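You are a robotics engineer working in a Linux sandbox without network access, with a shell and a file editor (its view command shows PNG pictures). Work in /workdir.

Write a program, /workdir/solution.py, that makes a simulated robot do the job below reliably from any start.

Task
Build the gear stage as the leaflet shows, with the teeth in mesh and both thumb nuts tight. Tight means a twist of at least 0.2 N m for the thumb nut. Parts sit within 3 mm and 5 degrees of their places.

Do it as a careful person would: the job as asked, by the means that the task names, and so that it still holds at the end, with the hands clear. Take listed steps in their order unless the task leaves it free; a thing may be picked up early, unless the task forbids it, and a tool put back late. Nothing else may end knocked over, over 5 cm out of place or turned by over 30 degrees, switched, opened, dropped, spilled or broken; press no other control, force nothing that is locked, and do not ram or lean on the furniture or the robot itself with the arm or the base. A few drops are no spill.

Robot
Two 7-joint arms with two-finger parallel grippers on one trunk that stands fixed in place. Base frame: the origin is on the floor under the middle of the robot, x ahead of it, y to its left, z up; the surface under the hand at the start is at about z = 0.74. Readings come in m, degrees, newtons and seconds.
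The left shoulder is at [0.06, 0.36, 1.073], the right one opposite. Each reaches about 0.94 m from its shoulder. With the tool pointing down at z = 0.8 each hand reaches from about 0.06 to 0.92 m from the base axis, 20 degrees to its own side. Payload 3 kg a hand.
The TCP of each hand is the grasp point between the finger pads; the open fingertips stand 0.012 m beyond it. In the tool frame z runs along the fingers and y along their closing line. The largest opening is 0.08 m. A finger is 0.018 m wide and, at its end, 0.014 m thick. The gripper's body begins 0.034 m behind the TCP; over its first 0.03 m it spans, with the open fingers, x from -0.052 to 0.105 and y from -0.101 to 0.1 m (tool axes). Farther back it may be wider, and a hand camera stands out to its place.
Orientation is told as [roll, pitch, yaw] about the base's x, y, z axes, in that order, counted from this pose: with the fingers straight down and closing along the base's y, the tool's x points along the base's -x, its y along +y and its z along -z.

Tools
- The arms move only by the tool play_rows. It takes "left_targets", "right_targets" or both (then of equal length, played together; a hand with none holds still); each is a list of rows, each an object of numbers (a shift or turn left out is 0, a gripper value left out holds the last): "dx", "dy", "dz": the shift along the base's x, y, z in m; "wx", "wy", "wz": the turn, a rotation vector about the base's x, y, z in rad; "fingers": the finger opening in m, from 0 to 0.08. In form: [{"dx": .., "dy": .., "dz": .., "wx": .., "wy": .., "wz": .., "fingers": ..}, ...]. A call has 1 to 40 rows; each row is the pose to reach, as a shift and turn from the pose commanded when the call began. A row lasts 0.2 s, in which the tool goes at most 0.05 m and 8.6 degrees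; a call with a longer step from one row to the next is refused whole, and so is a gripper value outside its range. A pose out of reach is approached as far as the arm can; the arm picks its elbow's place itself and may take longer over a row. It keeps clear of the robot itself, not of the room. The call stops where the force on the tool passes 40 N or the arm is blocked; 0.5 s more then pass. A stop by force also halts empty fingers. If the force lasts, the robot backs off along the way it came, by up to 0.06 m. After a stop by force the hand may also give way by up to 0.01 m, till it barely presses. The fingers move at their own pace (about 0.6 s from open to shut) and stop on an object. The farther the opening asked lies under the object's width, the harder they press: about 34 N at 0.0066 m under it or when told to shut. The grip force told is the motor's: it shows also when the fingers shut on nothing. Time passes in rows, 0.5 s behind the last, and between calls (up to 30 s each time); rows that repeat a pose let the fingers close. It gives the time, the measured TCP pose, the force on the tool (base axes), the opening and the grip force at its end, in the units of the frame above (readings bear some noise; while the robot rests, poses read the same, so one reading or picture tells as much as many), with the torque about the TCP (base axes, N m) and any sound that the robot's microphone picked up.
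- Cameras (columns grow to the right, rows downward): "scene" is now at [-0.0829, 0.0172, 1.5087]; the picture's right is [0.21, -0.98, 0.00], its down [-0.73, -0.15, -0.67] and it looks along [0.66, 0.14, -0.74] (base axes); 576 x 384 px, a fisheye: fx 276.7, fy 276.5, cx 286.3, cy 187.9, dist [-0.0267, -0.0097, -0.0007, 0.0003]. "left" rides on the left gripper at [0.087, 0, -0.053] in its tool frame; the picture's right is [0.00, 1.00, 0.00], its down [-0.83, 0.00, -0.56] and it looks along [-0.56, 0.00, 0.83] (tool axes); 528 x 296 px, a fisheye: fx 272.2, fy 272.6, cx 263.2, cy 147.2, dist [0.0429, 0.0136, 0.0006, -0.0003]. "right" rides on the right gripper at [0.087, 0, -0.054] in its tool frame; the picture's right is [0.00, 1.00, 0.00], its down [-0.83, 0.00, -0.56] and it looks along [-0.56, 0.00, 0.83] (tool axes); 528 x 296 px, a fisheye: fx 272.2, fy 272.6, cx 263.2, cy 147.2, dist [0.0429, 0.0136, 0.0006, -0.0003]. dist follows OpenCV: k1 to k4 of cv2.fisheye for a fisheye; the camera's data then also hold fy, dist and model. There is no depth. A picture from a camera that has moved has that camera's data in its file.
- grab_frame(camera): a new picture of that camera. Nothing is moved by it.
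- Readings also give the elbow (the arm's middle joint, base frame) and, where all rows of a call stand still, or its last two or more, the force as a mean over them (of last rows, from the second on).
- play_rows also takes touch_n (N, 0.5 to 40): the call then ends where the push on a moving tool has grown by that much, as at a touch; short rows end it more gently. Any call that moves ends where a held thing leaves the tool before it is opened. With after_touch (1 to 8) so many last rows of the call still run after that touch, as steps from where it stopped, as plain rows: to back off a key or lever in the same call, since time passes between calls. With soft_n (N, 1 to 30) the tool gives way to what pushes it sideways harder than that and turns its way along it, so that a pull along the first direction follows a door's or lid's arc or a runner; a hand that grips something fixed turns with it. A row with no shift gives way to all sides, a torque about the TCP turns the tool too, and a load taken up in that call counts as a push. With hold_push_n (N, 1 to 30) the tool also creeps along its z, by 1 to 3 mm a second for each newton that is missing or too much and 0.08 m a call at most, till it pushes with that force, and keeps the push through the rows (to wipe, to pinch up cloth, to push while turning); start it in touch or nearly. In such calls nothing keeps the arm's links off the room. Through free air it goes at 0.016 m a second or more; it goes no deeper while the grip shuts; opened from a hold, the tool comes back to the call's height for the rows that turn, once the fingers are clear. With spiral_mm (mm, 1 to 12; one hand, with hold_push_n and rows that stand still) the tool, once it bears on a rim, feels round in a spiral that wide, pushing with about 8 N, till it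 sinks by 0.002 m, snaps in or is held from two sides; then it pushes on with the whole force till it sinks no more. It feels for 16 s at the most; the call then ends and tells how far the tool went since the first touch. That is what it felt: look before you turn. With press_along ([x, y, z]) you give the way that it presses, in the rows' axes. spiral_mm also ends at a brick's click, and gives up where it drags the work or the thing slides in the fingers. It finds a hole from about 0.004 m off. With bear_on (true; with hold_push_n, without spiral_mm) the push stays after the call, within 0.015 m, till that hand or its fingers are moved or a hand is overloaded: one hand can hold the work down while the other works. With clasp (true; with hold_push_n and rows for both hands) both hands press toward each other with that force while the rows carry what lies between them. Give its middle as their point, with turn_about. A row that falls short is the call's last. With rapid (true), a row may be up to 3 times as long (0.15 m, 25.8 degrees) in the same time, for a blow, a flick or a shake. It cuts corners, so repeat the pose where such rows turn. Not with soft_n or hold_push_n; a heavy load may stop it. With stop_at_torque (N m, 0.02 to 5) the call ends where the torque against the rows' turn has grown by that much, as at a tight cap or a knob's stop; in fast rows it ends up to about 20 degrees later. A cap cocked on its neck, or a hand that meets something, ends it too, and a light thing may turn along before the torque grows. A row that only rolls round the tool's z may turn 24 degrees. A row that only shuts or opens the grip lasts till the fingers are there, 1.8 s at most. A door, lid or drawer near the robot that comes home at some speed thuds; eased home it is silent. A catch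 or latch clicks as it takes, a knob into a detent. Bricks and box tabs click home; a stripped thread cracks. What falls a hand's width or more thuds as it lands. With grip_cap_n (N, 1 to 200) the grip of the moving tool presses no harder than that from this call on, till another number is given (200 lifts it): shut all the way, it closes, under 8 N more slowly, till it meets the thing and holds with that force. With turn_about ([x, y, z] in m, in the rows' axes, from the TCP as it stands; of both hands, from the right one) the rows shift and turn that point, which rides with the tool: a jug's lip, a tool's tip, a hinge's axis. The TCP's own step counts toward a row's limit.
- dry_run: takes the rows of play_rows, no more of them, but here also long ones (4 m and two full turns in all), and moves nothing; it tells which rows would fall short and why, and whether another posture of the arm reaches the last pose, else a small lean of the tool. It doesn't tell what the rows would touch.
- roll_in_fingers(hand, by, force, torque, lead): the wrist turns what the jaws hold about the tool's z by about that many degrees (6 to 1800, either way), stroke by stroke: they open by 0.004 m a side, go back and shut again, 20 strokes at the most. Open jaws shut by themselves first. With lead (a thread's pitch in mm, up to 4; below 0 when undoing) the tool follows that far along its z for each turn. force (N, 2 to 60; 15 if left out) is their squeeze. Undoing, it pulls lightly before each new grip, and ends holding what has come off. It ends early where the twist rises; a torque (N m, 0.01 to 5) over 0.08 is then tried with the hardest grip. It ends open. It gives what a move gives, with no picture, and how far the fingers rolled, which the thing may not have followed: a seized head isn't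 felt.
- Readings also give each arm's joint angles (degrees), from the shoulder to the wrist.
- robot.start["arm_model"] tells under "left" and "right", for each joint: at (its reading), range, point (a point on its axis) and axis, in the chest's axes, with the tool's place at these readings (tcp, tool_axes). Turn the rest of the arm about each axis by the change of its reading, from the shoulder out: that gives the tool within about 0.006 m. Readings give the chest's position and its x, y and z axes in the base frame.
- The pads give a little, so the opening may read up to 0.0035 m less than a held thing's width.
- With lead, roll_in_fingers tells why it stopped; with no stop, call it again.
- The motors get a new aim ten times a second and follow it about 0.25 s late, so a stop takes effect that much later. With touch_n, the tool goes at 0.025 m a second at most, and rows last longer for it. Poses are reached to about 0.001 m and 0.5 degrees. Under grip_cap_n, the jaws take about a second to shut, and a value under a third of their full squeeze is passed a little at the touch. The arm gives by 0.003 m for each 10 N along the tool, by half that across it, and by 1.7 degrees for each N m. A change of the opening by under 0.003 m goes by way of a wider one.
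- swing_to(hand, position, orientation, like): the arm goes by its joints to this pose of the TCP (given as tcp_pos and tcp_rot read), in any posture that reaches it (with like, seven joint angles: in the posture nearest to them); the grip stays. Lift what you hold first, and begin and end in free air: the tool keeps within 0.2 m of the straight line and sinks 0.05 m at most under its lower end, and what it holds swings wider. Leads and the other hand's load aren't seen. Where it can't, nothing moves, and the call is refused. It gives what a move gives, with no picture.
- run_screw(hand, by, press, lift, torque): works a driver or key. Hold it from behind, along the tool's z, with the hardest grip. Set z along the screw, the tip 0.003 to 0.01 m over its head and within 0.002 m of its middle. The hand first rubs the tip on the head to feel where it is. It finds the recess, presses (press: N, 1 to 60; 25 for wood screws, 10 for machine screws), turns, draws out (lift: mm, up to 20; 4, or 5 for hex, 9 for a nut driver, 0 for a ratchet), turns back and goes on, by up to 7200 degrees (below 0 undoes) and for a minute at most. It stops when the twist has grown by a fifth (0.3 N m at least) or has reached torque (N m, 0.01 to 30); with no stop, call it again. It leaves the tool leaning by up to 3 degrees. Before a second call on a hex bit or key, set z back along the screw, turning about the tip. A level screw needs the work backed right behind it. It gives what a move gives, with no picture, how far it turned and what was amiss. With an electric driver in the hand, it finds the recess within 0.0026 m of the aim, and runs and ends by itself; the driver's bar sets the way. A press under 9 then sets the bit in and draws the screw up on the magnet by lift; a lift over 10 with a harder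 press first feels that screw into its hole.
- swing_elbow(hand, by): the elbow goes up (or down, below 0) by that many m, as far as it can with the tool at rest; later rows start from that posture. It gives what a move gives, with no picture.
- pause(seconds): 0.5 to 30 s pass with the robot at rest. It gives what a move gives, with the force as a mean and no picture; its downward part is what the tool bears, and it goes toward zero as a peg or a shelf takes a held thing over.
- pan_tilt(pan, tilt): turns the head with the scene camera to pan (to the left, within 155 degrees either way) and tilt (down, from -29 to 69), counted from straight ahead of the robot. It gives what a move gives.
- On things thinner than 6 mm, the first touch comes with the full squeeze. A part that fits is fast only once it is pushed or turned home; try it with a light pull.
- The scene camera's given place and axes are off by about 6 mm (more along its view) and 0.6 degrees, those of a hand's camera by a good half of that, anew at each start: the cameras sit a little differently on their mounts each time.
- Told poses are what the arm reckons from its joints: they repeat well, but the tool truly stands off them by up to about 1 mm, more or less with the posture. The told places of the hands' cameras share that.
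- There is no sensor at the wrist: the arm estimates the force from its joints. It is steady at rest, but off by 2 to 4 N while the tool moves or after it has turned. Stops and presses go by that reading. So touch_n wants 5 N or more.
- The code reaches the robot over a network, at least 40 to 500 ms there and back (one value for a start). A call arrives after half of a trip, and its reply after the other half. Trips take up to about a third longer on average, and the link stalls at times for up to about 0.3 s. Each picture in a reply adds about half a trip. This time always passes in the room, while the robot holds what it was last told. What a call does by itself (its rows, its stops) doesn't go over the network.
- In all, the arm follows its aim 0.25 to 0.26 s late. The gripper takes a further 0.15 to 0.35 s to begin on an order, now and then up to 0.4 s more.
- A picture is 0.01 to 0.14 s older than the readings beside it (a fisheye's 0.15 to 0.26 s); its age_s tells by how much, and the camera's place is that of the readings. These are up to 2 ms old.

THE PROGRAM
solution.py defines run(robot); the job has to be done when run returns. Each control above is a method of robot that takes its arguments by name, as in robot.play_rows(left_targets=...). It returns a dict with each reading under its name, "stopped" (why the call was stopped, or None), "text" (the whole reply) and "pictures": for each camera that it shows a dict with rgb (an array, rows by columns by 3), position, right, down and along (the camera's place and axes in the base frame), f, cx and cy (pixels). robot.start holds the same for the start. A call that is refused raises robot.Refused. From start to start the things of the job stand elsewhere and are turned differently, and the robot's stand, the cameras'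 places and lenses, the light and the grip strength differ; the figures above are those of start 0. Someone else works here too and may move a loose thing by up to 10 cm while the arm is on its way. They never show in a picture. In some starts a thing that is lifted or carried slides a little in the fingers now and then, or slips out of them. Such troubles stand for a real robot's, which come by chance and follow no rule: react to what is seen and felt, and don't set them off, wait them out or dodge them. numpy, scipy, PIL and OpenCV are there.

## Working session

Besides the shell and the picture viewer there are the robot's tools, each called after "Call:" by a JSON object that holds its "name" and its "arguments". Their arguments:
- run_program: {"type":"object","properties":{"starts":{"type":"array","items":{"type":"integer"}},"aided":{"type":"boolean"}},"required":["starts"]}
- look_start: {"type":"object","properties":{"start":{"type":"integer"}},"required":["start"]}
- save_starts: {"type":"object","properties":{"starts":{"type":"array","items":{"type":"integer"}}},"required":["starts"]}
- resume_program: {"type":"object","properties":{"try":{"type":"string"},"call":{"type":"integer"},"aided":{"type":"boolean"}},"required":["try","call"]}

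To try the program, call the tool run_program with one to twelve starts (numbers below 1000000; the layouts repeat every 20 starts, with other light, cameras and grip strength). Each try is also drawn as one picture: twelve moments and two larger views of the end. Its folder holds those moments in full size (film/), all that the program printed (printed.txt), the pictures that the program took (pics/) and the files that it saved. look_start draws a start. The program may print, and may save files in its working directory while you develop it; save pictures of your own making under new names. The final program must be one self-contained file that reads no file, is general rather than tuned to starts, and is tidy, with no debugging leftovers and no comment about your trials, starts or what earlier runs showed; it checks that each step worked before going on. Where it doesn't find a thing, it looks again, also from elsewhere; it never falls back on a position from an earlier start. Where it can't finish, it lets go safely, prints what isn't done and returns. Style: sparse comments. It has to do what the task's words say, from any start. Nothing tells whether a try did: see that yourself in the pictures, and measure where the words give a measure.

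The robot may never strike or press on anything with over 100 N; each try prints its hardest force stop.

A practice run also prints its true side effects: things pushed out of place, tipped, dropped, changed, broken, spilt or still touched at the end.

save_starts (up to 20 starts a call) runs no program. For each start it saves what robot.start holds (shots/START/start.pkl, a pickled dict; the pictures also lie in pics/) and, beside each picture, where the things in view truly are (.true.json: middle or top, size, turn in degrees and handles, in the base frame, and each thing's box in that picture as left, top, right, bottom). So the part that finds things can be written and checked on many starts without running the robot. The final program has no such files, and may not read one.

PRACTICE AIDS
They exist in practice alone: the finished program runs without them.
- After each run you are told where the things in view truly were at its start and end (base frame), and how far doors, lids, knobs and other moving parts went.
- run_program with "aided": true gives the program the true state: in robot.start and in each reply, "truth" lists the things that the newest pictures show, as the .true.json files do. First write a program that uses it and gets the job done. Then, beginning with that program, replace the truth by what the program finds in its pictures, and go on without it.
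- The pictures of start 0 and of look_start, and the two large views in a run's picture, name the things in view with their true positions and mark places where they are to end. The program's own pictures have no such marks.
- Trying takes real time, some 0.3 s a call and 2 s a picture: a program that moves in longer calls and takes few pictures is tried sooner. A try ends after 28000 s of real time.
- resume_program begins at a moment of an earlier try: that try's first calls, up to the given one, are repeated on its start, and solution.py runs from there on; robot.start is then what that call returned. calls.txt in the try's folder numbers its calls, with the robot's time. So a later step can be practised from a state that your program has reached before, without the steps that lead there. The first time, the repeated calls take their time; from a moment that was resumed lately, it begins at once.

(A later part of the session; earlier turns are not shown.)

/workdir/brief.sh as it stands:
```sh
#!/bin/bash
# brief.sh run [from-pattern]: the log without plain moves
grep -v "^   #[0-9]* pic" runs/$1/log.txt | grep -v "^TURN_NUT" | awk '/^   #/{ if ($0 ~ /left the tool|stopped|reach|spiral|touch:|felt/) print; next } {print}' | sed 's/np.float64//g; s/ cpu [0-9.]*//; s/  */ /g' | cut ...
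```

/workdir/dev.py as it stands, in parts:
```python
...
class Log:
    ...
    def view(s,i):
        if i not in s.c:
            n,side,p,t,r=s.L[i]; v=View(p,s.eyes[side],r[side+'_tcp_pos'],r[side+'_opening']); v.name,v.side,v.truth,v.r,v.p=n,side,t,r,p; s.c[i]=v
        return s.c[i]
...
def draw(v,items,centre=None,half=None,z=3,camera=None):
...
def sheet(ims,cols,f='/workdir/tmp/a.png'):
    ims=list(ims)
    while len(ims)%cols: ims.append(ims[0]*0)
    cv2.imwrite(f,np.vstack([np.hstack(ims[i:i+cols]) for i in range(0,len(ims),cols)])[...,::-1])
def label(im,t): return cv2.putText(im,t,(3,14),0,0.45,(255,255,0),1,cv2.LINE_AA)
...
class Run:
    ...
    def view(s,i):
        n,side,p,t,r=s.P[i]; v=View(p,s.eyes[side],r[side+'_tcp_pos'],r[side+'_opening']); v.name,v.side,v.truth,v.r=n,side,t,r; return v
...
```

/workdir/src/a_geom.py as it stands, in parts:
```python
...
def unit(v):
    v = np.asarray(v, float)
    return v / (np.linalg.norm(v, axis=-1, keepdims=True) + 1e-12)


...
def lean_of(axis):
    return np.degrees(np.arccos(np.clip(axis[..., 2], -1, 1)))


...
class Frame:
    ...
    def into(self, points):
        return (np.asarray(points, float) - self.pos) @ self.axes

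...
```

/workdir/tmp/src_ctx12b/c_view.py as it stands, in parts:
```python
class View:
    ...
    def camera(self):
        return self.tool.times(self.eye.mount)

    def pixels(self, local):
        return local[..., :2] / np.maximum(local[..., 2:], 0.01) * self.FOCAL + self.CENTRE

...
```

```bash
cd /workdir && cat src/h_job.py | sed -n 1,330p
```

```text
def seat_of(kind, xy, foot):
    return Frame((*xy, foot + HALVES[kind]))


# The leaflet's steps: a kind of part, the places along the plate that take one, and the height of its foot there.
STEPS = [(kind, [seat_of(kind, (0, y), foot) for y in places]) for kind, places, foot in (
    ("pin", AXLES.values(), PLATE_TOP),
    ("pinion", [AXLES["motor"]], BUSH_TOP), ("short spacer", [AXLES["output"]], BUSH_TOP),
    ("double gear", [AXLES["middle"]], BUSH_TOP), ("output gear", [AXLES["output"]], BUSH_TOP + 0.011),
    ("long spacer", [AXLES["motor"]], BUSH_TOP + 0.010), ("short spacer", [AXLES["middle"]], BUSH_TOP + 0.021),
    ("bar", [0.0], SHOULDER), ("nut", STUDS, SHOULDER + 0.008))]
HOLDER_SEATS = [seat_of("pin", xy, BOARD_TOP) for xy in HOLDERS]
THREAD, THREAD_PITCH, STROKE, NUT_GRIP, TIGHT = 0.0075, 0.00125, 175, 28, 0.2
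SEEN = 0.22
# Sideways shifts with which a part that does not go in feels for its way.
PECKS = np.vstack([(0, 0), circle(0.001, sides=6)[[0, 3, 1, 4, 2, 5]], circle(0.0022, sides=12)])


def family(kind):
    return ("long spacer", "short spacer") if "spacer" in kind else (kind,)


def same_thing(one, other):
    """Whether two finds of one family would take up the same room."""
    if one.kind not in family(other.kind):
        return False
    overlap = clearance(one.frame.out(CORES[one.kind]), solids_of(other.kind, other.frame)) < 0.002
    return overlap or np.linalg.norm(one.frame.pos - other.frame.pos) < 0.015


def fit_to_insert(hold, lean):
    """Whether a part can go to its place as it is held, or must first be set down; one that leant may be held askew."""
    if hold.kind == "pin":
        return lean_of(-hold.frame.axis) < 70 and hold.frame.pos @ hold.frame.axis < -0.005
    return hold.plain and lean < {"nut": 1, "short spacer": 1, "long spacer": 1, "bar": 16}.get(hold.kind, 90)


def least_score(kind):
    """What a part in a socket must score to count as seen; an empty socket is more like some parts than others."""
    return 0.25 if kind in ("pin", "bar", "nut") else 0.12


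class Crew:
    """Both arms: one works while the other waits at its side."""

    def __init__(self, robot):
        self.robot, self.hands = robot, [Hand(robot, side) for side in ("left", "right")]
        self.hand, self.out, self.plates, self.bench, self.hold = None, list(self.hands), {}, None, None

    def use(self, hand):
        self.park(but=hand if abs(hand.swivel) < 95 else None)
        self.hand, self.out, self.bench.plate = hand, [hand], self.plates[hand]

    def park(self, but=None):
        for self.hand in [hand for hand in self.out if hand is not but]:
            hand, pos = self.hand, np.multiply(PARKING, (1, self.hand.sign, 1))
            try:
                self.travel(pos, (0, 0, 0))
            except Trouble:
                if np.linalg.norm(hand.pos - pos) > 0.25:
                    raise
            if abs(hand.swivel - PARKED_JOINTS[2]) > 25 or np.linalg.norm(hand.pos - pos) > 0.01:
                hand.unwind(pos, PARKED_JOINTS)
            self.out.remove(hand)

    def handiest(self, point, goal=None):
        """The hand for a thing at the point that is to go to the goal."""
        def cost(hand):
            leans = turn(np.outer((0, 0.45, -0.45), unit(np.cross(UP, point - hand.shoulder)))) @ TOOL_DOWN
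            here = min(*hand.strain(Frame([point] * 3, leans)) + (0, 1, 1), 3 + np.linalg.norm(point - hand.shoulder))
            there = 0 if goal is None else min(hand.strain(Frame(goal, TOOL_DOWN)), 2)
            failures = sum(np.linalg.norm((pos - point)[:2]) < 0.1 for pos, _ in hand.failed)
            return here + there + 0.4 * failures + 0.1 * (hand is not self.hand)

        return min(self.hands, key=cost)

    def holding(self):
        return self.hold is not None and self.hand.grips(self.hold.width)

    def check_hold(self):
        if self.hold and not self.holding():
            raise Trouble(f"the {self.hold.kind} is not in the fingers")

    def check(self, done, what):
        self.check_hold()
        if not done:
            raise Trouble(f"{what} ({self.hand.reply['stopped'] or 'out of reach'})")

    def skin(self):
        """Points on the hand and on what it holds."""
        if self.hold is None:
            return OPEN_HAND
        kind, frame, width, _ = self.hold
        return np.vstack([COARSE_BODY, finger_skin(width, width)[::3], frame.out(RIMS[kind])])

    def travel(self, pos, angles, fingers=None):
        hand, goal = self.hand, (np.array(pos, float), np.array(angles, float))
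        corners = route(hand, self.bench, goal, self.skin())
        if self.hold:
            done = hand.go(*corners[0], step=0.02) and (len(corners) == 1 or hand.go(*goal, via=corners[1:-1], step=0.03))
        else:
            done = hand.go(*goal, via=corners[:-1], fingers=fingers)
        if done:
            hand.stalls = 0
        elif self.holding() or not self.hold:
            hand.failed.append(goal)
        self.check(done and hand.settle(), "the way was not free")

    def lift(self):
        """Up above the studs; where the arm cannot rise straight, also toward the middle of its reach."""
        hand = self.hand
        for aside in (0, 0.05):
            height = TABLE_Z + STUD_TOP + 0.02 - hand.tool.out(self.skin())[:, 2].min()
            inward = unit((hand.shoulder + (0.45, 0, 0) - hand.pos) * (1, 1, 0))
            done = height < 0.002 or hand.go(hand.pos + height * UP + aside * inward, step=0.02)
            if hand.jammed:
                done = hand.unjam()
            if done or hand.reply["stopped"]:
                return self.check(done, "the lift was stopped")
        raise Trouble("the arm cannot rise")

    def let_go(self):
        self.hand.grip(self.hand.read("opening") + 0.011)
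        self.hold = None

    def look_at(self, point, looks, taken=(), **options):
        for _ in range(3):
            pose = viewpoint(self.hand, self.bench, point, looks, taken, **options)
            try:
                self.travel(*pose, fingers=0.08)
                return self.hand.look()
            except Trouble as trouble:
                print(trouble)
                self.lift()
        raise Trouble(f"no look at {np.round(point, 2)}")

    def look_at_all(self, wishes):
        """The views that can be had of (point, looks, heading)."""
        views = []
        for point, looks, heading in wishes:
            try:
                views.append(self.look_at(point, looks, heading=heading))
            except Trouble as trouble:
                print(trouble)
        return views

    def shift_plate(self, plate):
        """Each arm sees the plate a little differently; all follow its move."""
        change = plate.times(self.bench.plate.inverse())
        self.plates = {hand: change.times(old) for hand, old in self.plates.items()}
        self.bench.plate = plate


class Finder(Crew):
    """Finds the kit, the leaflet and the parts."""

    def __init__(self, robot):
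        super().__init__(robot)
        self.hints = []

    def find_kit(self):
        views = []
        for x, pitch in ((0.42, 5), (0.52, -5), (0.36, 15)):
            for hand in self.hands:
                hand.go((x, 0.25 * hand.sign, 1.1), (0, pitch, 0), fingers=0.08, via=[(np.append(hand.pos[:2], 1.08), None)])
            views += [hand.look() for hand in self.hands]
            kit_score, kit = locate(KIT_OUTLINE, KIT_PROBES, views, (0.52, 0), (0.2, 0.3))
            leaflet_score, leaflet = locate(LEAFLET_OUTLINE, leaflet_probes(), views, kit.out((0.31, 0, 0)), (0.12, 0.3))
            if kit_score > 0.65 and leaflet_score > 0.4:
                self.bench, self.plates = Bench(kit, leaflet), dict.fromkeys(self.hands, kit)
                return
        raise Stuck("the kit and its leaflet were not found")

    def overview(self, heading):
        """Views of this hand's half of the table."""
        sign = self.hand.sign
        places = np.multiply([(-0.04, 0.3), (0.2, 0.3), (0.2, 0.09), (-0.04, 0.09)], (1, sign))
        points = self.bench.board.out(raised(places, BOARD_TOP))
        return self.look_at_all([(point, FAR_LOOKS, heading * sign) for point in points])

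    def calibrate(self, views):
        middle = self.bench.plate.out((0, 0, PLATE_TOP))
        for looks in (NEAR_LOOKS[:3], NEAR_LOOKS[3:]):
            views = views + self.look_at_all([(middle, looks, self.hand.sign * yaw) for yaw in (30, -45, -120, -195)])
            score, self.plates[self.hand] = calibrate(views, self.bench.plate)
            if score > 0.35:
                return
        raise Stuck("the gear plate is not clearly seen")

    def take_stock(self):
        self.find_kit()
        views = []
        for hand in self.hands[::-1]:
            self.use(hand)
            own = self.overview(0)
            self.calibrate(own)
            views += [view.without([]) for view in own]
        bench = self.bench
        bench.board = bench.plate = self.plates[self.hand]
        bench.leaflet = fit_level(LEAFLET_OUTLINE, views, bench.leaflet, 0.004)[1]
        self.note([Part("pin", bench.board.times(seat), 1.0) for seat in HOLDER_SEATS], 3)
        self.note([Part("bar", bench.board.times(seat_of("bar", (BAR_X, 0), BAR_REST)), 1.0)], 1)
        spots = self.table_spots()
        spots = spots[bench.fixtures()[0].distance(raised(spots, TABLE_Z + 0.01)) > 0.005]
        for kind, count in (("output gear", 1), ("double gear", 1), ("pinion", 1), ("short spacer", 3), ("nut", 2)):
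            self.note(self.scan(kind, views, spots, count + 2), count)

    def find_plate(self):
        """Looks where the plate is now, first from afar and then from close by."""
        def looks(kinds, count):
            views = []
            for _ in range(count):
                views.append(self.look_at(bench.plate.out((0, 0, PLATE_TOP)), kinds, views))
            return views

        self.use(self.handiest(self.bench.plate.pos))
        bench, known = self.bench, self.bench.plate
        outline = BRIDGED_OUTLINE if "bar" in dict(bench.built) else PLATE_OUTLINE
        score, plate = locate(outline, PLATE_PROBES, looks(FAR_LOOKS, 2), known.pos, 0.12)
        self.shift_plate(plate if score > 0.5 else known)
        views = [view.without(bench.parts()) for view in looks(NEAR_LOOKS, 3)]
        score, plate = fit_level(PLATE_OUTLINE, views, bench.plate, 0.003)
        self.shift_plate(plate if score > 0.3 else known)

    def table_spots(self):
        spots = self.bench.board.out(raised(grid((TABLE_X - 0.07, 0), np.subtract(TABLE_HALF, (0.074, 0.1))), 0.015))
        local = self.bench.leaflet.into(spots)
        leans = tool_axes([(0, pitch, 0) for pitch in (0, -22, 45)])
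        reached = np.isfinite([hand.strain(Frame(spots, axes)) for hand in self.hands for axes in leans])
        return spots[((local[:, 0] < 0) | (np.abs(local[:, 1]) > LEAFLET_HALF)) & reached.any(0), :2]

    def note(self, parts, count):
        """Keeps all as hints, and the likely ones as things in the way."""
        self.hints = parts + self.hints
        self.bench.loose += [part for rank, part in enumerate(parts) if rank < count or part.score > SEEN]

    def forget(self, part):
        self.hints = [other for other in self.hints if other is not part]
        self.bench.loose = [other for other in self.bench.loose if other is not part]

    def sockets(self, kind):
        """The frames at which a part of that kind could stand in a hole or on a pin or stud."""
        def stack(y):
            return [(name, seat) for name, seat in self.bench.built if abs(seat.pos[1] - y) < 0.001]

        if kind in ("pin", "bar", "nut"):
            seats = [seat for seat in dict(STEPS)[kind] if kind == "bar" or not stack(seat.pos[1])]
        else:
            feet = {y: max([BUSH_TOP] + [seat.pos[2] + HALVES[name] for name, seat in stack(y) if name != "pin"])
                    for y in AXLES.values()}
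            seats = [seat_of(kind, (0, y), foot) for y, foot in {**feet, **dict.fromkeys(STUDS, SHOULDER)}.items()]
        return [*map(self.bench.plate.times, seats), *map(self.bench.board.times, HOLDER_SEATS if kind == "pin" else ())]

    def scan(self, kind, views, spots, most, close=False):
        """New parts of the kind's family near the spots, the likeliest first."""
        bench = self.bench
        relief, found = bench.relief(kind), []
        alike = [name for name in KINDS if COLOURS[name] == COLOURS[kind]]
        others = bench.fixtures()[1:] + bench.strewn() + bench.mounted(alike) if kind == "pin" or not close else []
        others += [] if close else bench.prints() + leaflet_solids(bench.leaflet)[:1]
        masked = [view.without(others) for view in views]
        refuted = [part.frame.pos for part in bench.refuted if part.kind in family(kind) and not close]
        tries = most + min(len(refuted), 6)
        for name in family(kind):
            for score, frame in search(name, masked, relief, spots, tries):
                found.append(Part(name, rested(name, frame, relief), score))
            for frame in self.sockets(name):
                near = showing(views, frame.pos[None])
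                taken = any(np.linalg.norm(part.frame.pos - frame.pos) < 0.01 for part in bench.loose)
                if near and not taken and np.linalg.norm(spots - frame.pos[:2], axis=1).min() < 0.005:
                    score, fit = fit_standing(name, near, frame)
                    if score > least_score(name) + 0.04 and fit.pos[2] > frame.pos[2] - 0.005:
                        found.append(Part(name, fit, score + 0.05))
        parts = []
        doubts = [sum(np.linalg.norm(pos - part.frame.pos) < 0.02 for pos in refuted) for part in found]
        found = [part._replace(score=part.score * 0.6 ** doubt) for part, doubt in zip(found, doubts)]
        for part in sorted(found, key=lambda part: -part.score):
            if not any(same_thing(part, other) for other in parts):
                parts.append(part)
        return parts[:1 if kind == "bar" else most]

    def look_around(self, kind, point):
        point = np.append(point[:2], TABLE_Z + 0.015)
        self.use(self.handiest(point))
        views = [self.look_at(point, FAR_LOOKS)]
        views.append(self.look_at(point, FAR_LOOKS, views))
        spots = self.table_spots()
        self.note(self.scan(kind, views, spots[np.linalg.norm(spots - point[:2], axis=1) < 0.14], 2), 0)

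    def survey(self, kind, heading):
        views = []
        for hand in sorted(self.hands, key=lambda hand: hand is not self.hand):
            self.use(hand)
            views += self.overview(heading)
        self.note(self.scan(kind, views, self.table_spots(), 3), 0)

    def inspect(self, hint):
        """The part that close looks from two sides show at the hint, or None."""
        views, point, reach = [], hint.frame.pos, (0.1, 0.005) if hint.kind == "bar" else (0.018, 0.003)
        for _ in range(4):
            views.append(self.look_at(point, NEAR_LOOKS, views, but=hint))
            if len(views) > 1:
                for other in [other for other in self.hints if same_thing(other, hint)]:
                    self.forget(other)
                part = next(iter(self.scan(hint.kind, views[-2:], grid(point, *reach), 1, close=True)), None)
                if part is None or part.score < 0.1:
                    return None
                if np.linalg.norm((part.frame.pos - point)[:2]) > 0.04:
                    point = part.frame.pos
                elif part.score > SEEN + 0.05 and (part.kind == "pin" or fit_standing(part.kind, views[-1:], part.frame)[0] > 0.1):
                    self.note([part], 1)
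                    return part
        return None

    def nearest_seat(self, seats, part):
        return min(seats, key=lambda seat: np.linalg.norm(self.bench.plate.out(seat.pos) - part.frame.pos))

    def find(self, kind, seats):
        """A part of that kind, seen from close by the hand that is best placed to take it to one of the seats."""
        checked = []
        for heading in (None, 0, -60, 50):
            if heading is not None:
                self.survey(kind, heading)
            while hints := [part for part in self.hints if part.kind in family(kind) and part not in checked]:
                hint = min(hints, key=lambda part: (part.kind != kind, part not in self.bench.loose))
                expected = hint in self.bench.loose and (heading is None or hint.score > 0.3)
                self.use(self.handiest(hint.frame.pos, self.bench.plate.out(self.nearest_seat(seats, hint).pos)))
                part = self.inspect(hint)
```

```bash
cd /workdir && cat src/h_job.py | sed -n 330,620p
```

```text
                part = self.inspect(hint)
                if part is None:
                    self.bench.refuted.append(hint)
                    if expected:
                        self.look_around(kind, hint.frame.pos)
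                elif part.kind == kind:
                    return part
                checked.append(part)
        raise Stuck(f"no {kind} was found")


class Builder(Finder):
    """Picks the parts up and puts them in their places."""

    def __init__(self, robot):
        super().__init__(robot)
        self.undone, self.picked, self.misses = [kind for kind, seats in STEPS for _ in seats], None, []

    def give_up_on(self, part):
        self.hand.failed.append((part.frame.pos, self.hand.angles))
        raise Trouble(f"the {self.hand.side} hand cannot get at it where it lies")

    def reach_down(self, pose, opening):
        hand, (pos, angles) = self.hand, pose
        self.travel(pos + 0.07 * UP, angles, fingers=opening)
        self.check(hand.go(pos + 0.03 * UP, step=0.02), "the way down was not free")
        if hand.feel(pos[2]):
            hand.rise(0.0007)
            if hand.pos[2] > pos[2] + 0.003:
                hand.failed.append(pose)
                raise Trouble("the fingers met something on their way down")

    def shove(self, part):
        """Pushes a part with the shut fingers to where the hand has room to grip it."""
        hand = self.hand
        pose, push = plan_shove(hand, self.bench, part) or self.give_up_on(part)
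        self.reach_down(pose, 0.0)
        start, gap = hand.pos, 0.003 * unit(push)
        if not hand.go(start + gap + push, step=0.005, touch_n=12):
            hand.failed.append(pose)
        hand.go(hand.pos - gap)
        there = part.frame.nudged([*(hand.pos - start), 0, 0, 0])
        swept = np.linspace(part.frame.out(RIMS[part.kind]), there.out(RIMS[part.kind]), 20).reshape(-1, 3)
        for other in [other for other in self.bench.loose if clearance(swept, solids_of(other.kind, other.frame)) < 0] + [part]:
            self.forget(other)
        self.note([part._replace(frame=there)], 1)
        self.lift()

    def reach_for(self, part, grasp):
        self.reach_down(grasp.pose, grasp.opening)
        self.forget(part)

    def pick(self, part, grasp):
        hand = self.hand
        self.reach_for(part, grasp)
        self.hold, self.picked = grasp.hold, part
        hand.grip(0.0)
        self.check_hold()
        step, _ = way_out(self.bench, self.hold, hand.tool)
        self.check(not step.any() or hand.go(hand.pos + step, step=0.005), "it is caught")

    def reckon(self, view):
        """Updates the hold by a view of the fingers."""
        score, frame = fit_held(self.hold.kind, view, self.hold.frame)
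        if score > 0.1:
            self.hold = self.hold._replace(frame=frame)

    def follow_plate(self, view):
        held = solids_of(self.hold.kind, view.tool.times(self.hold.frame))
        views, plate = [view.without(self.bench.parts() + held)], self.bench.plate
        score, fit = fit_level(PLATE_OUTLINE, views, plate, 0.003)
        if score > 0.4 and score > borne_out(PLATE_OUTLINE, views, plate[None], 0)[0] + 0.2:
            self.shift_plate(fit)

    def insert(self, seat, mouth):
        """Lowers the held part till it stands at the seat; at the height of the mouth its hole or its foot must find its way."""
        hand, kind, first = self.hand, self.hold.kind, self.hold
        pose = plan_seating(hand, self.bench, first, self.bench.plate.times(seat))
        if pose is None:
            raise Trouble("it cannot be put in as it is held")
        depth = mouth - (seat.pos[2] - HALVES[kind])
        self.travel(pose[0] + (depth + 0.022) * UP, pose[1])
        view = hand.look()
        self.reckon(view)
        if kind not in ("bar", "nut"):
            self.follow_plate(view)
        goal = self.bench.plate.times(seat)
        axes = tool_axes(pose[1]) @ first.frame.axes @ self.hold.frame.axes.T
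        angles = hand.stances(Frame([pose[0]], [axes]))[0][0]
        pos, lowest = goal.pos - axes @ self.hold.frame.pos, (goal.pos - axes @ first.frame.pos)[2]
        self.check(hand.go(pos + (depth + 0.008) * UP, angles, step=0.01), "the way down was not free")
        shifts, force = list(PECKS), 8
        for _ in range(len(PECKS) + 8):
            hand.feel(min(lowest, pos[2]) - 0.003, force)
            self.check_hold()
            if hand.tool.out(self.hold.frame.pos)[2] > goal.pos[2] + 0.002:
                self.reckon(hand.look())
            short = hand.tool.out(self.hold.frame.pos)[2] - goal.pos[2]
            if short < 0.002:
                return
            if "gear" in kind and short < 0.013:
                # Tooth stands on tooth: turn a little, and ease away from the other gear, since the pins have play.
                clear, apart = hand.pos + 0.0025 * UP, pos - 0.0015 * goal.axes[:, 1]
                hand.go(clear + (apart - clear) * (0.3, 0.3, 0), hand.angles + (0, 0, 2.2), via=[(clear, None)])
                force = 8
            elif shifts:
                clear = hand.pos + max(depth + 0.002 - short, 0.002) * UP
                hand.go(np.append(pos[:2] + shifts.pop(0), clear[2]), via=[(clear, None)], step=0.01)
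                force = 13
            else:
                break
        raise Trouble(f"it stops {short * 1000:.0f} mm above its place")

    def lay_down(self):
        """Sets the held part down where it can be gripped anew from above."""
        hand, hold, bench = self.hand, self.hold, self.bench
        if hold.kind == "pin" and hold.plain:
            for frame in map(bench.board.times, HOLDER_SEATS):
                if clearance(frame.pos[None], bench.parts()) > 0.01 and plan_seating(hand, bench, hold, frame):
                    self.insert(bench.plate.inverse().times(frame), HOLDER_TOP)
                    return self.leave(frame.pos)
        on_side, on_foot = (laying(hold, side)[1] for side in (True, False))
        pose = plan_laying(hand, bench, hold, on_side < (30 if hold.kind == "pin" else on_foot - 20), self.hands)
        if pose is None:
            raise Stuck(f"there is no room to set the {hold.kind} down")
        self.travel(pose[0] + 0.06 * UP, pose[1])
        self.check(hand.go(pose[0] + 0.016 * UP, step=0.02), "the way down was not free")
        hand.feel(pose[0][2] - 0.003, force=6)
        return self.leave(hand.tool.out(hold.frame.pos))

    def leave(self, pos):
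        part = Part(self.hold.kind, Frame(pos), 1.0)
        self.let_go()
        self.note([part], 1)
        return part

    def turn_nut(self, degrees, pos, pace):
        """Grips the nut, turns it clockwise and lets go; returns the twist that the letting go relieved."""
        hand, width = self.hand, GRIPS["nut"][1]
        hand.grip(0.0, grip_cap_n=NUT_GRIP)
        gripped = hand.grips(width)
        turned = gripped and hand.go(pos, hand.angles - (0, 0, degrees), degrees=pace)
        wound = hand.read("ft_torque")[2]
        hand.grip(width + 0.011)
        if not gripped:
            raise Trouble("it is not between the fingers")
        return (wound - hand.read("ft_torque")[2]) * turned

    def screw(self, seat, height):
        """Runs the nut between the open fingers down from that height, till they slip on it, and measures its twist."""
        hand, sink, twist = self.hand, THREAD_PITCH * STROKE / 360, 0.0
        low = np.append(hand.pos[:2], TABLE_Z + seat.pos[2] + GRIPS["nut"][0])
        start = (0, 0, hand.easy_yaw(low) + STROKE / 2)
        for _ in range(4):
            self.check(hand.go(low + height * UP, start), "the turn was stopped")
            for level in np.arange(height, -0.001, -sink):
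                self.check(hand.go(angles=start, degrees=22), "the turn was stopped")
                self.turn_nut(STROKE, low + max(level - sink, 0) * UP, 22)
            # The fingers bear the most twist on a flat of the knurl, so short turns try every phase.
            for _ in range(14):
                twist = max(twist, self.turn_nut(2.3, low, 1.2))
                if twist > TIGHT + 0.02:
                    print(f"A nut is tight, at {twist:.2f} N m.")
                    return
            height = 0.001
        if twist < TIGHT / 2:
            raise Trouble("it does not get tight")
        if twist < TIGHT:
            print(f"Not sure that a nut is tight: the fingers slip on it at {twist:.2f} N m.")

    def seated(self, part):
        """Whether a look, or more from other sides, shows the part where it was left."""
        views = [self.hand.look()]
        while True:
            score, frame = fit_standing(part.kind, views, part.frame)
            off = frame.pos - part.frame.pos
            if score > least_score(part.kind) and np.hypot(*off[:2]) < 0.0025 and -0.004 < off[2] < 0.0025:
                return True
            if len(views) == 3:
                return False
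            views.append(self.look_at(part.frame.pos, NEAR_LOOKS, views, but=part))

    def attempt(self, kind, seats):
        """Fetches a part and brings it nearer to its place; returns the seat if it is now there."""
        part = self.find(kind, seats)
        seat, height = self.nearest_seat(seats, part), THREAD * (kind == "nut")
        off, lean = self.bench.plate.into(part.frame.pos) - seat.pos, lean_of(part.frame.axis)
        if lean > 1 or np.hypot(*off[:2]) > 0.006 or off[2] > height + 0.002:
            grasp = choose_grasp(self.hand, self.bench, part)
            if grasp is None:
                return self.shove(part)
            self.pick(part, grasp)
            if not fit_to_insert(self.hold, lean):
                self.lay_down()
                return self.lift()
            mouth = BUSH_TOP if kind == "pin" else STUD_TOP if kind in ("bar", "nut") else PIN_TOP
            self.insert(seat.nudged([0, 0, height, 0, 0, 0]), mouth)
            part = self.leave(self.bench.plate.out(seat.pos))
        elif kind == "nut":
            self.reach_for(part, choose_grasp(self.hand, self.bench, part) or self.give_up_on(part))
            part, height = Part(kind, self.bench.plate.times(seat), 1.0), max(off[2], 0)
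            self.note([part], 1)
        if kind == "nut":
            self.screw(seat, height)
        self.lift()
        if kind == "nut":
            # The twist can shift the plate.
            self.find_plate()
            self.forget(part)
            part = part._replace(frame=self.bench.plate.times(seat))
            self.note([part], 1)
        if not self.seated(part):
            raise Trouble("it is not seen in its place")
        self.forget(part)
        return seat

    def recover(self):
        """Leaves the hand empty and clear, and looks for what may have moved."""
        lost, place = None if self.holding() else self.hold, self.hand.pos
        if lost:
            self.let_go()
        self.lift()
        if self.hold:
            self.lay_down()
            self.lift()
        if lost and np.linalg.norm((place - self.picked.frame.pos)[:2]) < 0.03:
            pos = self.picked.frame.pos
            if any(np.linalg.norm(pos - miss) < 0.005 for miss in self.misses):
                self.hand.failed.append((pos, self.hand.angles))
            self.misses.append(pos)
            return self.note([self.picked], 1)
        if lost:
            self.look_around(lost.kind, place)
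        self.find_plate()

    def install(self, kind, seats):
        upset = False
        for _ in range(12):
            try:
                if upset:
                    self.recover()
                upset, seat = False, self.attempt(kind, seats)
                if seat:
                    return seat
            except (Trouble, self.robot.Refused) as trouble:
                print(f"{kind}: {trouble}")
                upset = True
        raise Stuck(f"the {kind} would not go in its place")

    def build(self):
        self.take_stock()
        for kind, seats in STEPS:
            free = list(seats)
            while free:
                seat = self.install(kind, free)
                free.remove(seat)
                self.bench.built.append((kind, seat))
                self.undone.remove(kind)
            for part in [part for part in self.hints if not set(family(part.kind)) & set(self.undone)]:
                self.forget(part)

    def finish(self):
        """Sets down what is still held and takes the hands clear."""
        def set_down():
            if self.holding():
                self.lift()
                self.lay_down()

        def open_fingers():
            if self.hold:
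                self.let_go()

        for step in (set_down, open_fingers, self.lift, self.park) if self.bench and self.hand else ():
            try:
                step()
            except Exception as problem:
                print(problem)


def run(robot):
    builder = Builder(robot)
    try:
        builder.build()
        print("The gear stage is built.")
    except Exception as problem:
        print(f"Stopped: {problem}. Not in place: {', '.join(builder.undone)}.")
    builder.finish()
```

```bash
cd /workdir && ./brief.sh 047_start121 200 | head -120; cat dev.py | head -90
```

```text
LOCATE 1.2196 [ 0.4007 -0.0834 0.74 ] 0.3071
LOCATE 0.7777 [ 0.6405 -0.0505 0.74 ] 4.2545
CALIBRATE 0.5394 [ 0.4046 -0.08 0.74 ] -0.1688 mount [-4.2107 0.2143 6.3209] err [ -0.4 -0. -50. ] tilt 0 None
CALIBRATE 0.5402 [ 0.4049 -0.0804 0.74 ] 0.1612 mount [-2.9694 -1.8008 6.0999] err [ -0.1 -0.4 -50. ] tilt 0 None
SCAN output gear 
 output gear 0.46 [ 0.3097 -0.3748 0.7591] lean 17 err [-1.3 -0.8 0.1] tilt 17
SCAN double gear 
 double gear 0.35 [0.5267 0.3352 0.7505] lean 0 err [-1.3 0.2 0.5] tilt 0
SCAN pinion 
 pinion 0.32 [ 0.5802 -0.1244 0.754 ] lean 0 err [-0.8 -0.4 -0. ] tilt 0
SCAN short spacer 
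 long spacer 0.58 [0.4449 0.0827 0.76 ] lean 0 err [-1.1 -0.3 -0. ] tilt 0 
 short spacer 0.51 [0.5424 0.0546 0.7545] lean 0 err [-0.6 -0.4 0.5] tilt 0 
 short spacer 0.47 [ 0.6436 -0.3181 0.7455] lean 0 err [ 100.6 -373.1 -8.5] tilt 0
SCAN nut 
 nut 0.53 [ 0.2809 -0.1283 0.748 ] lean 0 err [-0.1 -0.3 0. ] tilt 0 
 nut 0.45 [ 0.5397 -0.2216 0.757 ] lean 0 err [-0.3 -0.6 -0. ] tilt 0 
 nut 0.05 [ 0.5783 -0.3954 0.7653] lean 118 err [ 38.3 -174.4 8.3] tilt 0
ATTEMPT pin t 71.6
FIT_STANDING pin 2 0.5443 [ 0.6632 -0.1696 -0.048 ] err [ 0.1 -0.2 -0. ] tilt 0
SCAN pin 
 pin 0.59 [0.5401 0.0898 0.778 ] lean 0 err [ 0.1 -0.2 -0. ] tilt 0
CHOOSE_GRASP left pin 0.0128 True [0. 0. 0.016] 0.024 [0.5401 0.0898 0.794 ] [ 0. 0. -105.]
DROP pin at kit [0.095 0.1315 0.114 ]
TROUBLE pin the pin is not in the fingers
FIT_STANDING pin 2 0.1834 [-0.4549 0.6094 2.2958] err [-111.6 -105.8 16.3] tilt 0
FIT_STANDING pin 2 0.0615 [ 0.2555 -0.2923 2.4839] err [23.7 21.6 2.5] tilt 0
SCAN pin 
 pin 0.39 [0.5158 0.0678 0.778 ] lean 0 err [-0.2 -0.2 -0. ] tilt 0 
 pin 0.16 [ 0.4449 -0.0025 0.7682] lean 90 err [-71.1 -70.5 -9.8] tilt 0
LOCATE 1.4645 [ 0.4045 -0.0806 0.74 ] 0.0683
FIND_PLATE [ 0.405 -0.0802 0.74 ] 0.1574
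ATTEMPT pin t 150.6
SCAN pin 
 pin 0.54 [0.5163 0.0687 0.778 ] lean 0 err [ 0.3 0.7 -0. ] tilt 0
CHOOSE_GRASP left pin 0.006 True [0. 0. 0.016] 0.024 [0.5163 0.0687 0.794 ] [ 0. 0. -90.]
DROP pin at kit [0.0794 0.1179 0.114 ]
TROUBLE pin the pin is not in the fingers
FIT_STANDING pin 2 0.1254 [ 0.4017 -0.1987 3.1077] err [-79.7 -76.4 17.1] tilt 0
FIT_STANDING pin 2 0.079 [-0.9564 -0.4158 9.4983] err [ -80.9 -118.6 23.5] tilt 0
FIT_STANDING pin 2 0.0598 [ 0.6425 -0.335 8.6102] err [ 0.1 -50.4 8.6] tilt 0
SCAN pin 
 pin 0.56 [0.4844 0.038 0.778 ] lean 0 err [-0.6 -0. -0. ] tilt 0 
 pin 0.21 [0.3937 0.026 0.7682] lean 90 err [-91.3 -12. -9.8] tilt 0
LOCATE 1.4683 [ 0.4044 -0.0808 0.74 ] 0.1101
FIND_PLATE [ 0.405 -0.0802 0.74 ] 0.1287
ATTEMPT pin t 202.4
SCAN pin 
 pin 0.54 [0.4842 0.0386 0.778 ] lean 0 err [-0.8 0.6 -0. ] tilt 0
CHOOSE_GRASP left pin 0.0165 True [0. 0. 0.016] 0.024 [0.4842 0.0386 0.794 ] [ 0. 0. -105.]
DROP pin at kit [0. 0.042 0.104]
TROUBLE pin the pin is not in the fingers
FIT_STANDING pin 2 0.1299 [ 0.148 0.7055 -3.075 ] err [-12.9 -15.5 10.9] tilt 113
FIT_STANDING pin 2 0.052 [ 0.0519 -0.3779 -1.8526] err [-12.9 -58.6 12.1] tilt 113
FIT_STANDING pin 2 0.0177 [-0.6356 -0.6345 10.5205] err [ -13.5 -100.8 24.5] tilt 113
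SCAN pin 
 pin 0.33 [ 0.4189 -0.024 0.7768] lean 74 err [ 0.9 -2. -1.2] tilt 113
LOCATE 1.4282 [ 0.4047 -0.0806 0.74 ] 0.0696
FIND_PLATE [ 0.4049 -0.0802 0.74 ] 0.1764
ATTEMPT pin t 254.2
FIT_STANDING pin 2 0.166 [ 0.492 -1.0122 -1.6329] err [-12.7 -17.2 12.4] tilt 113
SCAN pin 
 pin 0.32 [ 0.419 -0.022 0.7776] lean 68 err [ 1. -0. -0.4] tilt 113
CHOOSE_GRASP left pin 0.2438 False [0.0101 0. 0.0214] 0.024 [ 0.4098 -0.0345 0.7955] [ -0. 15.6352 -126.2841]
FIT_HELD pin 0.5849 [1.303 0. 1.1184] tip 0.1 err [-1.2 -0.2 -2.4] tilt 177
KIT 0.2587 0.2169 [-1.9649 -0.0835 0. ] 0.2677
FIT_STANDING pin 1 0.3139 [-0.5589 -0.4794 1.2505] err [-0.8 -0.7 1.3] tilt 180
DONE pin
ATTEMPT pin t 297.9
FIT_STANDING pin 2 0.4774 [ 0.7671 -0.6596 -0.5124] err [ 0.1 -0.7 -0.5] tilt 0
SCAN pin 
 pin 0.53 [0.5401 0.1393 0.7775] lean 0 err [ 0.1 -0.7 -0.5] tilt 0
CHOOSE_GRASP left pin 0.0026 True [0. 0. 0.016] 0.024 [0.5401 0.1393 0.7935] [ 0. 0. -90.]
 #174 t318 l [0.4048, -0.0812, 0.847] [-0.1, 0.1, -104.9] 0.0 [-1.6, -0.1, 1.0] q3 14.9 ez 1.3321 stopped in row 10 (left hand): the held thing left the tool; the commanded pose is now the measured on
TROUBLE pin the pin is not in the fingers
FIT_STANDING pin 2 0.1188 [-0.0022 -0.2249 -7.0296] err [ -0.1 -42.4 -7. ] tilt 180
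FIT_STANDING pin 2 0.075 [-0.7147 -0.6183 9.3614] err [ -0.7 -84.8 9.4] tilt 180
SCAN pin 
 pin 0.17 [ 0.2813 -0.1084 0.7452] lean 90 err [-123.7 -70.4 -46.8] tilt 180 
 pin 0.16 [ 0.3944 -0.1803 0.7742] lean 76 err [ -10.6 -142.3 -17.8] tilt 180
LOCATE 1.4649 [ 0.4046 -0.0805 0.74 ] 0.2249
FIND_PLATE [ 0.4049 -0.0805 0.74 ] -0.0537
ATTEMPT pin t 346.5
FIT_STANDING pin 2 0.4677 [ 1.1053 -0.6623 0.1895] err [ 0.3 -0.7 0.2] tilt 0
SCAN pin 
 pin 0.52 [0.5403 0.1893 0.7782] lean 0 err [ 0.3 -0.7 0.2] tilt 0
CHOOSE_GRASP left pin 0.0075 True [0. 0. 0.016] 0.024 [0.5403 0.1893 0.7942] [ 0. 0. -45.]
FIT_HELD pin 0.4471 [0.1349 0. 0.088 ] tip 0.4 err [ 0.2 -0.3 -0.1] tilt 0
KIT 0.4716 0.4228 [ 0.3007 -0.2259 0. ] 0.1249
 #204 t371 l {'touch_n': 8} [0.4048, -0.0805, 0.8196] [0.2, -0.3, -45.0] 0.0093 [0.8, 0.3, 0.3] q3 5.1 ez 1.3209 stopped in row 6 (left hand): the force on the tool changed by as much as was asked; th
FIT_HELD pin 0.4418 [-0.065 0. 0.0031] tip 0.1 err [-0.2 -0.5 0.5] tilt 1
 #207 t374 l {'touch_n': 13} [0.4045, -0.0804, 0.8195] [0.2, -0.4, -45.0] 0.0093 [-1.7, 0.2, -1.1] q3 5.1 ez 1.3211 stopped in row 5 (left hand): the force on the tool changed by as much as was asked;
FIT_HELD pin 0.3992 [0.088 0. 0.0511] tip 0.3 err [-0.5 -0.3 0.4] tilt 0
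FIT_STANDING pin 1 0.5572 [-0.031 -0.008 -0.0175] err [-0.1 -0.5 -0. ] tilt 0
DONE pin
ATTEMPT pin t 381.0
SCAN pin 
 pin 0.16 [ 0.2775 -0.1093 0.7452] lean 90 err [-127.5 -29.3 -46.8] tilt 0
SCAN pin 
 pin 0.15 [ 0.2795 -0.1086 0.7452] lean 90 err [-125.5 -28.6 -46.8] tilt 0
SCAN pin 
 pin 0.16 [ 0.2634 -0.1112 0.769 ] lean 0 err [-141.6 -31.2 -23. ] tilt 0
SCAN pin 
 pin 0.13 [ 0.4003 -0.1776 0.7749] lean 79 err [ -4.7 -97.6 -17.1] tilt 0
SCAN pin 
 pin 0.16 [ 0.3805 -0.176 0.7779] lean 48 err [-24.5 -96. -14.1] tilt 0
SCAN pin 
 pin 0.15 [ 0.3779 -0.1743 0.7833] lean 45 err [-27.1 -94.3 -8.7] tilt 0
SCAN pin 
 pin 0.13 [0.4015 0.0261 0.7682] lean 90 err [ -3.5 64.1 -23.8] tilt 180
SCAN pin 
 pin 0.12 [0.3991 0.0163 0.7817] lean 67 err [ -5.9 54.3 -10.3] tilt 180
SCAN pin 
 pin 0.12 [0.405 0.0198 0.7726] lean 84 err [ 0. 57.8 -19.4] tilt 180
SCAN pin 
 pin 0.19 [ 0.4469 -0.0029 0.7682] lean 90 err [ 41.9 35.1 -23.8] tilt 180
SCAN pin 
 pin 0.10 [ 0.4428 -0.002 0.7682] lean 90 err [ 37.8 36. -23.8] tilt 180
FIT_STANDING pin 3 0.0984 [-0.102 -0.0063 3.1182] err [ -0.8 -42.1 3.1] tilt 0
FIT_STANDING pin 4 0.0778 [ 0.0259 -0.3809 11.7743] err [134.5 127.6 -2.2] tilt 180
import glob,pickle,time,sys,os,json
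src=''.join(open(f).read() for f in sorted(glob.glob('/workdir/src/*.py')))
exec(compile(src,'ALL','exec'),globals())
np.set_printoptions(precision=2,suppress=True,linewidth=160)
DIRS={int(d.split('start')[1]):d for d in sorted(glob.glob('/workdir/runs/008_*')+glob.glob('/workdir/runs/009_*')+glob.glob('/workdir/runs/010_*'))}
NAMES={'brass pinion':'pinion','thumb nut':'nut','axle pin':'pin','bridge bar':'bar'}
class Log:
    def __init__(s,k,mounts=True):
        s.k=k; s.L=pickle.load(open(DIRS[k]+'/log.pkl','rb')); s.eyes={}; s.c={}
        for n,side,p,t,r in s.L: s.eyes.setdefault(side,None); s.eyes[side]=s.eyes[side] or Eye(p)
        s.truth={}
        for n,side,p,t,r in s.L:
            for o in t or []:
                if o['name'] in('gear plate','gear stage leaflet'): s.truth.setdefault(o['name'],o)
        s.kit=Frame(s.truth['gear plate']['centre'][:2]+[0.74])
        lf=s.truth['gear stage leaflet']; A=yawed(lf['yaw']+90); s.leaf=Frame(np.array(lf['centre'][:2]+[0.74])-0.0965*A[:,0],A)
        s.plates={}
        f='/workdir/tmp/cal%d.pkl'%k
        if mounts and os.path.exists(f):
            for side,(m,kit) in pickle.load(open(f,'rb')).items(): s.eyes[side].mount=Frame(*m); s.plates[side]=Frame(*kit)
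    def view(s,i):
        if i not in s.c:
            n,side,p,t,r=s.L[i]; v=View(p,s.eyes[side],r[side+'_tcp_pos'],r[side+'_opening']); v.name,v.side,v.truth,v.r,v.p=n,side,t,r,p; s.c[i]=v
        return s.c[i]
    def views(s,pre,side=None): return [s.view(i) for i,l in enumerate(s.L) if l[0].startswith(pre) and side in(None,l[1])]
def draw(v,items,centre=None,half=None,z=3,camera=None):
    cam=camera or v.camera
    im=cv2.resize(v.image,None,fx=z,fy=z,interpolation=cv2.INTER_CUBIC)
    for o,f,*col in items:
        loc=cam.inverse().times(f); e=loc.inverse().pos
        sh=o.shown(e[None])[0]
        for u in (v.pixels(loc.out(o.middle[sh]))+0.5)*z-0.5:
            if np.abs(u).max()<1e4: cv2.circle(im,tuple(np.round(u*8).astype(int)),8 if z>1 else 4,col[0] if col else (0,255,0),-1,cv2.LINE_AA,3)
    if centre is not None:
        c=(v.pixels(cam.into(centre))*z).astype(int); h=int(round(half*z)); im=cv2.copyMakeBorder(im,h,h,h,h,0); c=np.clip(c,0,np.array(v.SIZE)*z-2).astype(int); im=im[c[1]:c[1]+2*h,c[0]:c[0]+2*h]
    return np.ascontiguousarray(im[::-1,::-1])
def sheet(ims,cols,f='/workdir/tmp/a.png'):
    ims=list(ims)
    while len(ims)%cols: ims.append(ims[0]*0)
    cv2.imwrite(f,np.vstack([np.hstack(ims[i:i+cols]) for i in range(0,len(ims),cols)])[...,::-1])
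def label(im,t): return cv2.putText(im,t,(3,14),0,0.45,(255,255,0),1,cv2.LINE_AA)
def ortho(v,frame,z,x0,x1,y0,y1,res):
    xs=np.arange(x1,x0,-res); ys=np.arange(y1,y0,-res)
    X=np.stack(np.broadcast_arrays(xs[:,None],ys[None,:],z),-1)
    uv=np.float32(v.pixels(v.camera.into(frame.out(X))))
    return cv2.remap(v.image,uv,None,cv2.INTER_CUBIC), lookup(v.field(0),uv)[...,3]
def gridded(im,x0,x1,y0,y1,res,step=0.01):
    o=im.copy()
    for x in np.arange(np.ceil(x0/step),np.floor(x1/step)+1):
        r=int(round((x1-x*step)/res)); cv2.line(o,(0,r),(im.shape[1],r),(0,255,0),1); cv2.putText(im,'%d'%round(x*step*1e3),(2,r-2),0,0.4,(255,255,0))
    for y in np.arange(np.ceil(y0/step),np.floor(y1/step)+1):
        c=int(round((y1-y*step)/res)); cv2.line(o,(c,0),(c,im.shape[0]),(0,255,0),1); cv2.putText(im,'%d'%round(y*step*1e3),(c+2,12),0,0.4,(255,255,0))
    return cv2.addWeighted(im,.8,o,.2,0)
def true_frame(t,kit=None):
    return Frame(t['centre'],yawed(t['yaw']))
def scenery(G,kit,pins=False):
    return fixture_solids(kit)+ground_solids(kit)[1:]+solids_of('bar',Frame(kit.out([BAR_X,0,0.025])))+[Cylinder(kit,xy,0.005,0,0.067) for xy in HOLDERS]
def tilt_of(kind,f):
    a=float(lean_of(f.axis)); return a if 'gear' in kind or kind=='nut' else min(a,180-a)
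def heldframe(v):
    if v.name.startswith('heldpin'): kind,dz='pin',0.024
    else: kind=' '.join(v.name.split()[1:-1]); dz=float(v.name.split()[-1])
    return NAMES.get(kind,kind),Frame((0,0,dz),TOOL_DOWN)
class Run:
    def __init__(s,d):
        s.P,M=pickle.load(open('/workdir/runs/'+d+'/log.pkl','rb')); s.eyes={}; s.plates={}
        for n,side,p,t,r in s.P[:2]: s.eyes[side]=Eye(p)
        for side,m in zip(('right','left'),list(M.values())[-2:]): s.eyes[side].mount=Frame(*m[:2]); s.plates[side]=Frame(*m[2:])
        import re
        l=[l for l in open('/workdir/runs/'+d+'/log.txt') if l.startswith('LOCATE')][1]; v=[float(x) for x in re.findall(r'-?\d+\.\d*',l)]
        s.leaf=Frame(v[1:4],yawed(v[4]))
    def view(s,i):
        n,side,p,t,r=s.P[i]; v=View(p,s.eyes[side],r[side+'_tcp_pos'],r[side+'_opening']); v.name,v.side,v.truth,v.r=n,side,t,r; return v
    def bench(s,side,n):
        b=Bench(s.plates[side],s.leaf); b.built=[(k,seat) for k,seats in STEPS for seat in seats][:n]; return b
class Stub:
    def __init__(s,k): s.start=pickle.load(open('/workdir/shots/%d/start.pkl'%(k%20),'rb'))
def finder(R,k,side,n):
    F=Builder(Stub(k)); F.bench=R.bench(side,n); F.hand=F.hands[side=='right']; F.plates={h:R.plates[h.side] for h in F.hands}; return F
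def loose_from_truth(truth,skip=()):
    out=[]
    for t in truth:
        kind=NAMES.get(t['name'],t['name'])
        if kind in KINDS and kind not in skip: out.append(Part(kind,Frame(t['centre'],yawed(t['yaw']+90) if kind=='bar' else np.eye(3)),1.0))
    return out
def ptx(p,truth):
    T=[t for t in truth if NAMES.get(t['name'],t['name'])==p.kind]; t=min(T,key=lambda t:np.linalg.norm(t['centre']-p.frame.pos)) if T else None
    e=(p.frame.pos-t['centre'])*1e3 if t else np.full(3,99.)
    return '%.2f %s lean %.0f %s'%(p.score,np.round(p.frame.pos,3).tolist(),lean_of(p.frame.axis),'TRUE %s tilt %s'%(np.round(e,1),t['tilt']) if np.linalg.norm(e)<15 else 'false')
def samples(pattern='*'):
```

```bash
cd /workdir && export PYTHONPATH=$PYTHONPATH:.:tmp && cat > tmp/t121.py <<'E'
from dev import *
R=Run('047_start121')
print(len(R.P))
tgt=np.array([0.534,-0.115,0.754])
ims=[]
for i in range(len(R.P)):
    n,side,p,t,r=R.P[i]
    if r['t']<318: continue
    v=R.view(i)
    loc=v.camera.into(tgt); u=v.pixels(loc)
    if loc[2]>0.02 and 40<u[0]<800 and 40<u[1]<440 and v.seen[int(u[1]),int(u[0])]:
        d=np.linalg.norm(loc); 
        pins=[(np.round(o['centre'],3).tolist(),o['yaw'],o['tilt']) for o in t if o['name']=='axle pin' and o['centre'][2]<0.77]
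        print(i,side,round(r['t']),round(d,3),round(float(lean_of(unit(v.camera.pos-tgt)))),pins)
        h=int(300*0.06/loc[2])
        im=draw(v,[],tgt,h,z=2); im=cv2.resize(im,(300,300)); ims.append(label(im,'%d d%.2f'%(i,d)))
sheet(ims[:20],5)
E
python3 tmp/t121.py
```

```text
202
51 left 322 0.296 34 [([0.524, -0.121, 0.754], -63.0, 90)]
52 left 327 0.444 62 [([0.524, -0.121, 0.754], -63.0, 90)]
53 left 332 0.342 42 [([0.524, -0.121, 0.754], -63.0, 90)]
54 left 336 0.281 26 [([0.524, -0.121, 0.754], -63.0, 90)]
55 left 339 0.19 39 [([0.524, -0.121, 0.754], -63.0, 90)]
56 left 343 0.26 56 [([0.524, -0.121, 0.754], -63.0, 90)]
57 left 346 0.242 52 [([0.524, -0.121, 0.754], -63.0, 90)]
60 left 367 0.252 57 [([0.524, -0.121, 0.754], -63.0, 90)]
68 left 403 0.287 57 [([0.524, -0.121, 0.754], -63.0, 90)]
69 left 406 0.355 65 [([0.524, -0.121, 0.754], -63.0, 90)]
70 left 409 0.228 46 [([0.524, -0.121, 0.754], -63.0, 90)]
73 left 421 0.32 57 [([0.524, -0.121, 0.754], -63.0, 90)]
74 left 425 0.299 60 [([0.524, -0.121, 0.754], -63.0, 90)]
75 left 431 0.331 64 [([0.524, -0.121, 0.754], -63.0, 90)]
76 left 434 0.261 49 [([0.524, -0.121, 0.754], -63.0, 90)]
78 left 446 0.246 52 [([0.524, -0.121, 0.754], -63.0, 90)]
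79 left 450 0.49 61 [([0.524, -0.121, 0.754], -63.0, 90)]
81 left 456 0.26 33 [([0.524, -0.121, 0.754], -63.0, 90)]
83 right 467 0.421 53 [([0.524, -0.121, 0.754], -63.0, 90)]
84 right 470 0.358 48 [([0.524, -0.121, 0.754], -63.0, 90)]
85 right 472 0.246 14 [([0.524, -0.121, 0.754], -63.0, 90)]
86 right 475 0.363 49 [([0.524, -0.121, 0.754], -63.0, 90)]
87 right 489 0.147 19 [([0.524, -0.121, 0.754], -63.0, 90)]
88 right 495 0.184 41 [([0.524, -0.121, 0.754], -63.0, 90)]
94 right 525 0.187 29 [([0.524, -0.121, 0.754], -63.0, 90)]
95 right 532 0.245 49 [([0.524, -0.121, 0.754], -63.0, 90)]
96 right 538 0.177 31 [([0.524, -0.121, 0.754], -63.0, 90)]
99 right 549 0.277 31 [([0.524, -0.121, 0.754], -63.0, 90)]
100 right 551 0.352 47 [([0.524, -0.121, 0.754], -63.0, 90)]
103 left 567 0.328 48 [([0.524, -0.121, 0.754], -63.0, 90)]
104 left 571 0.387 52 [([0.524, -0.121, 0.754], -63.0, 90)]
105 right 590 0.457 72 [([0.524, -0.121, 0.754], -63.0, 90)]
109 left 622 0.355 64 [([0.524, -0.121, 0.754], -63.0, 90)]
119 right 679 0.238 4 [([0.524, -0.121, 0.754], -63.0, 90)]
120 right 683 0.337 45 [([0.524, -0.121, 0.754], -63.0, 90)]
124 left 704 0.342 46 [([0.524, -0.121, 0.754], -63.0, 90)]
125 right 723 0.177 26 [([0.524, -0.121, 0.754], -63.0, 90)]
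126 right 727 0.172 23 [([0.524, -0.121, 0.754], -63.0, 90)]
127 right 753 0.171 22 [([0.534, -0.115, 0.754], -67.0, 90)]
128 right 758 0.172 22 [([0.534, -0.115, 0.754], -67.0, 90)]
129 right 760 0.262 21 [([0.534, -0.115, 0.754], -67.0, 90)]
130 right 766 0.262 21 [([0.534, -0.115, 0.754], -67.0, 90)]
131 right 771 0.196 26 [([0.534, -0.115, 0.754], -67.0, 90)]
132 right 775 0.256 46 [([0.534, -0.115, 0.754], -67.0, 90)]
133 right 779 0.252 46 [([0.534, -0.115, 0.754], -67.0, 90)]
134 right 785 0.293 55 [([0.534, -0.115, 0.754], -67.0, 90)]
135 right 789 0.224 46 [([0.534, -0.115, 0.754], -67.0, 90)]
136 right 793 0.267 49 [([0.534, -0.115, 0.754], -67.0, 90)]
138 right 805 0.333 64 [([0.534, -0.115, 0.754], -67.0, 90)]
147 left 850 0.49 61 [([0.534, -0.115, 0.754], -67.0, 90)]
149 left 856 0.26 33 [([0.534, -0.115, 0.754], -67.0, 90)]
151 right 866 0.42 53 [([0.534, -0.115, 0.754], -67.0, 90)]
152 right 869 0.358 48 [([0.534, -0.115, 0.754], -67.0, 90)]
153 right 871 0.247 14 [([0.534, -0.115, 0.754], -67.0, 90)]
154 right 876 0.362 49 [([0.534, -0.115, 0.754], -67.0, 90)]
158 left 910 0.537 74 [([0.534, -0.115, 0.754], -67.0, 90)]
161 right 929 0.363 64 [([0.534, -0.115, 0.754], -67.0, 90)]
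162 right 934 0.214 41 [([0.534, -0.115, 0.754], -67.0, 90)]
163 right 939 0.177 23 [([0.534, -0.115, 0.754], -67.0, 90)]
164 right 944 0.171 18 [([0.534, -0.115, 0.754], -67.0, 90)]
165 right 948 0.21 43 [([0.534, -0.115, 0.754], -67.0, 90)]
168 right 958 0.277 31 [([0.534, -0.115, 0.754], -67.0, 90)]
169 right 962 0.352 47 [([0.534, -0.115, 0.754], -67.0, 90)]
172 left 975 0.328 48 [([0.534, -0.115, 0.754], -67.0, 90)]
173 left 977 0.387 52 [([0.534, -0.115, 0.754], -67.0, 90)]
184 right 1055 0.374 70 [([0.534, -0.115, 0.754], -67.0, 90)]
188 right 1074 0.239 4 [([0.534, -0.115, 0.754], -67.0, 90)]
189 right 1078 0.337 45 [([0.534, -0.115, 0.754], -67.0, 90)]
193 left 1098 0.341 46 [([0.534, -0.115, 0.754], -67.0, 90)]
194 right 1117 0.37 68 [([0.534, -0.115, 0.754], -67.0, 90)]
198 right 1133 0.209 33 [([0.534, -0.115, 0.754], -67.0, 90)]
199 right 1138 0.255 46 [([0.534, -0.115, 0.754], -67.0, 90)]
200 right 1140 0.23 45 [([0.534, -0.115, 0.754], -67.0, 90)]
201 right 1144 0.2 36 [([0.534, -0.115, 0.754], -67.0, 90)]
```

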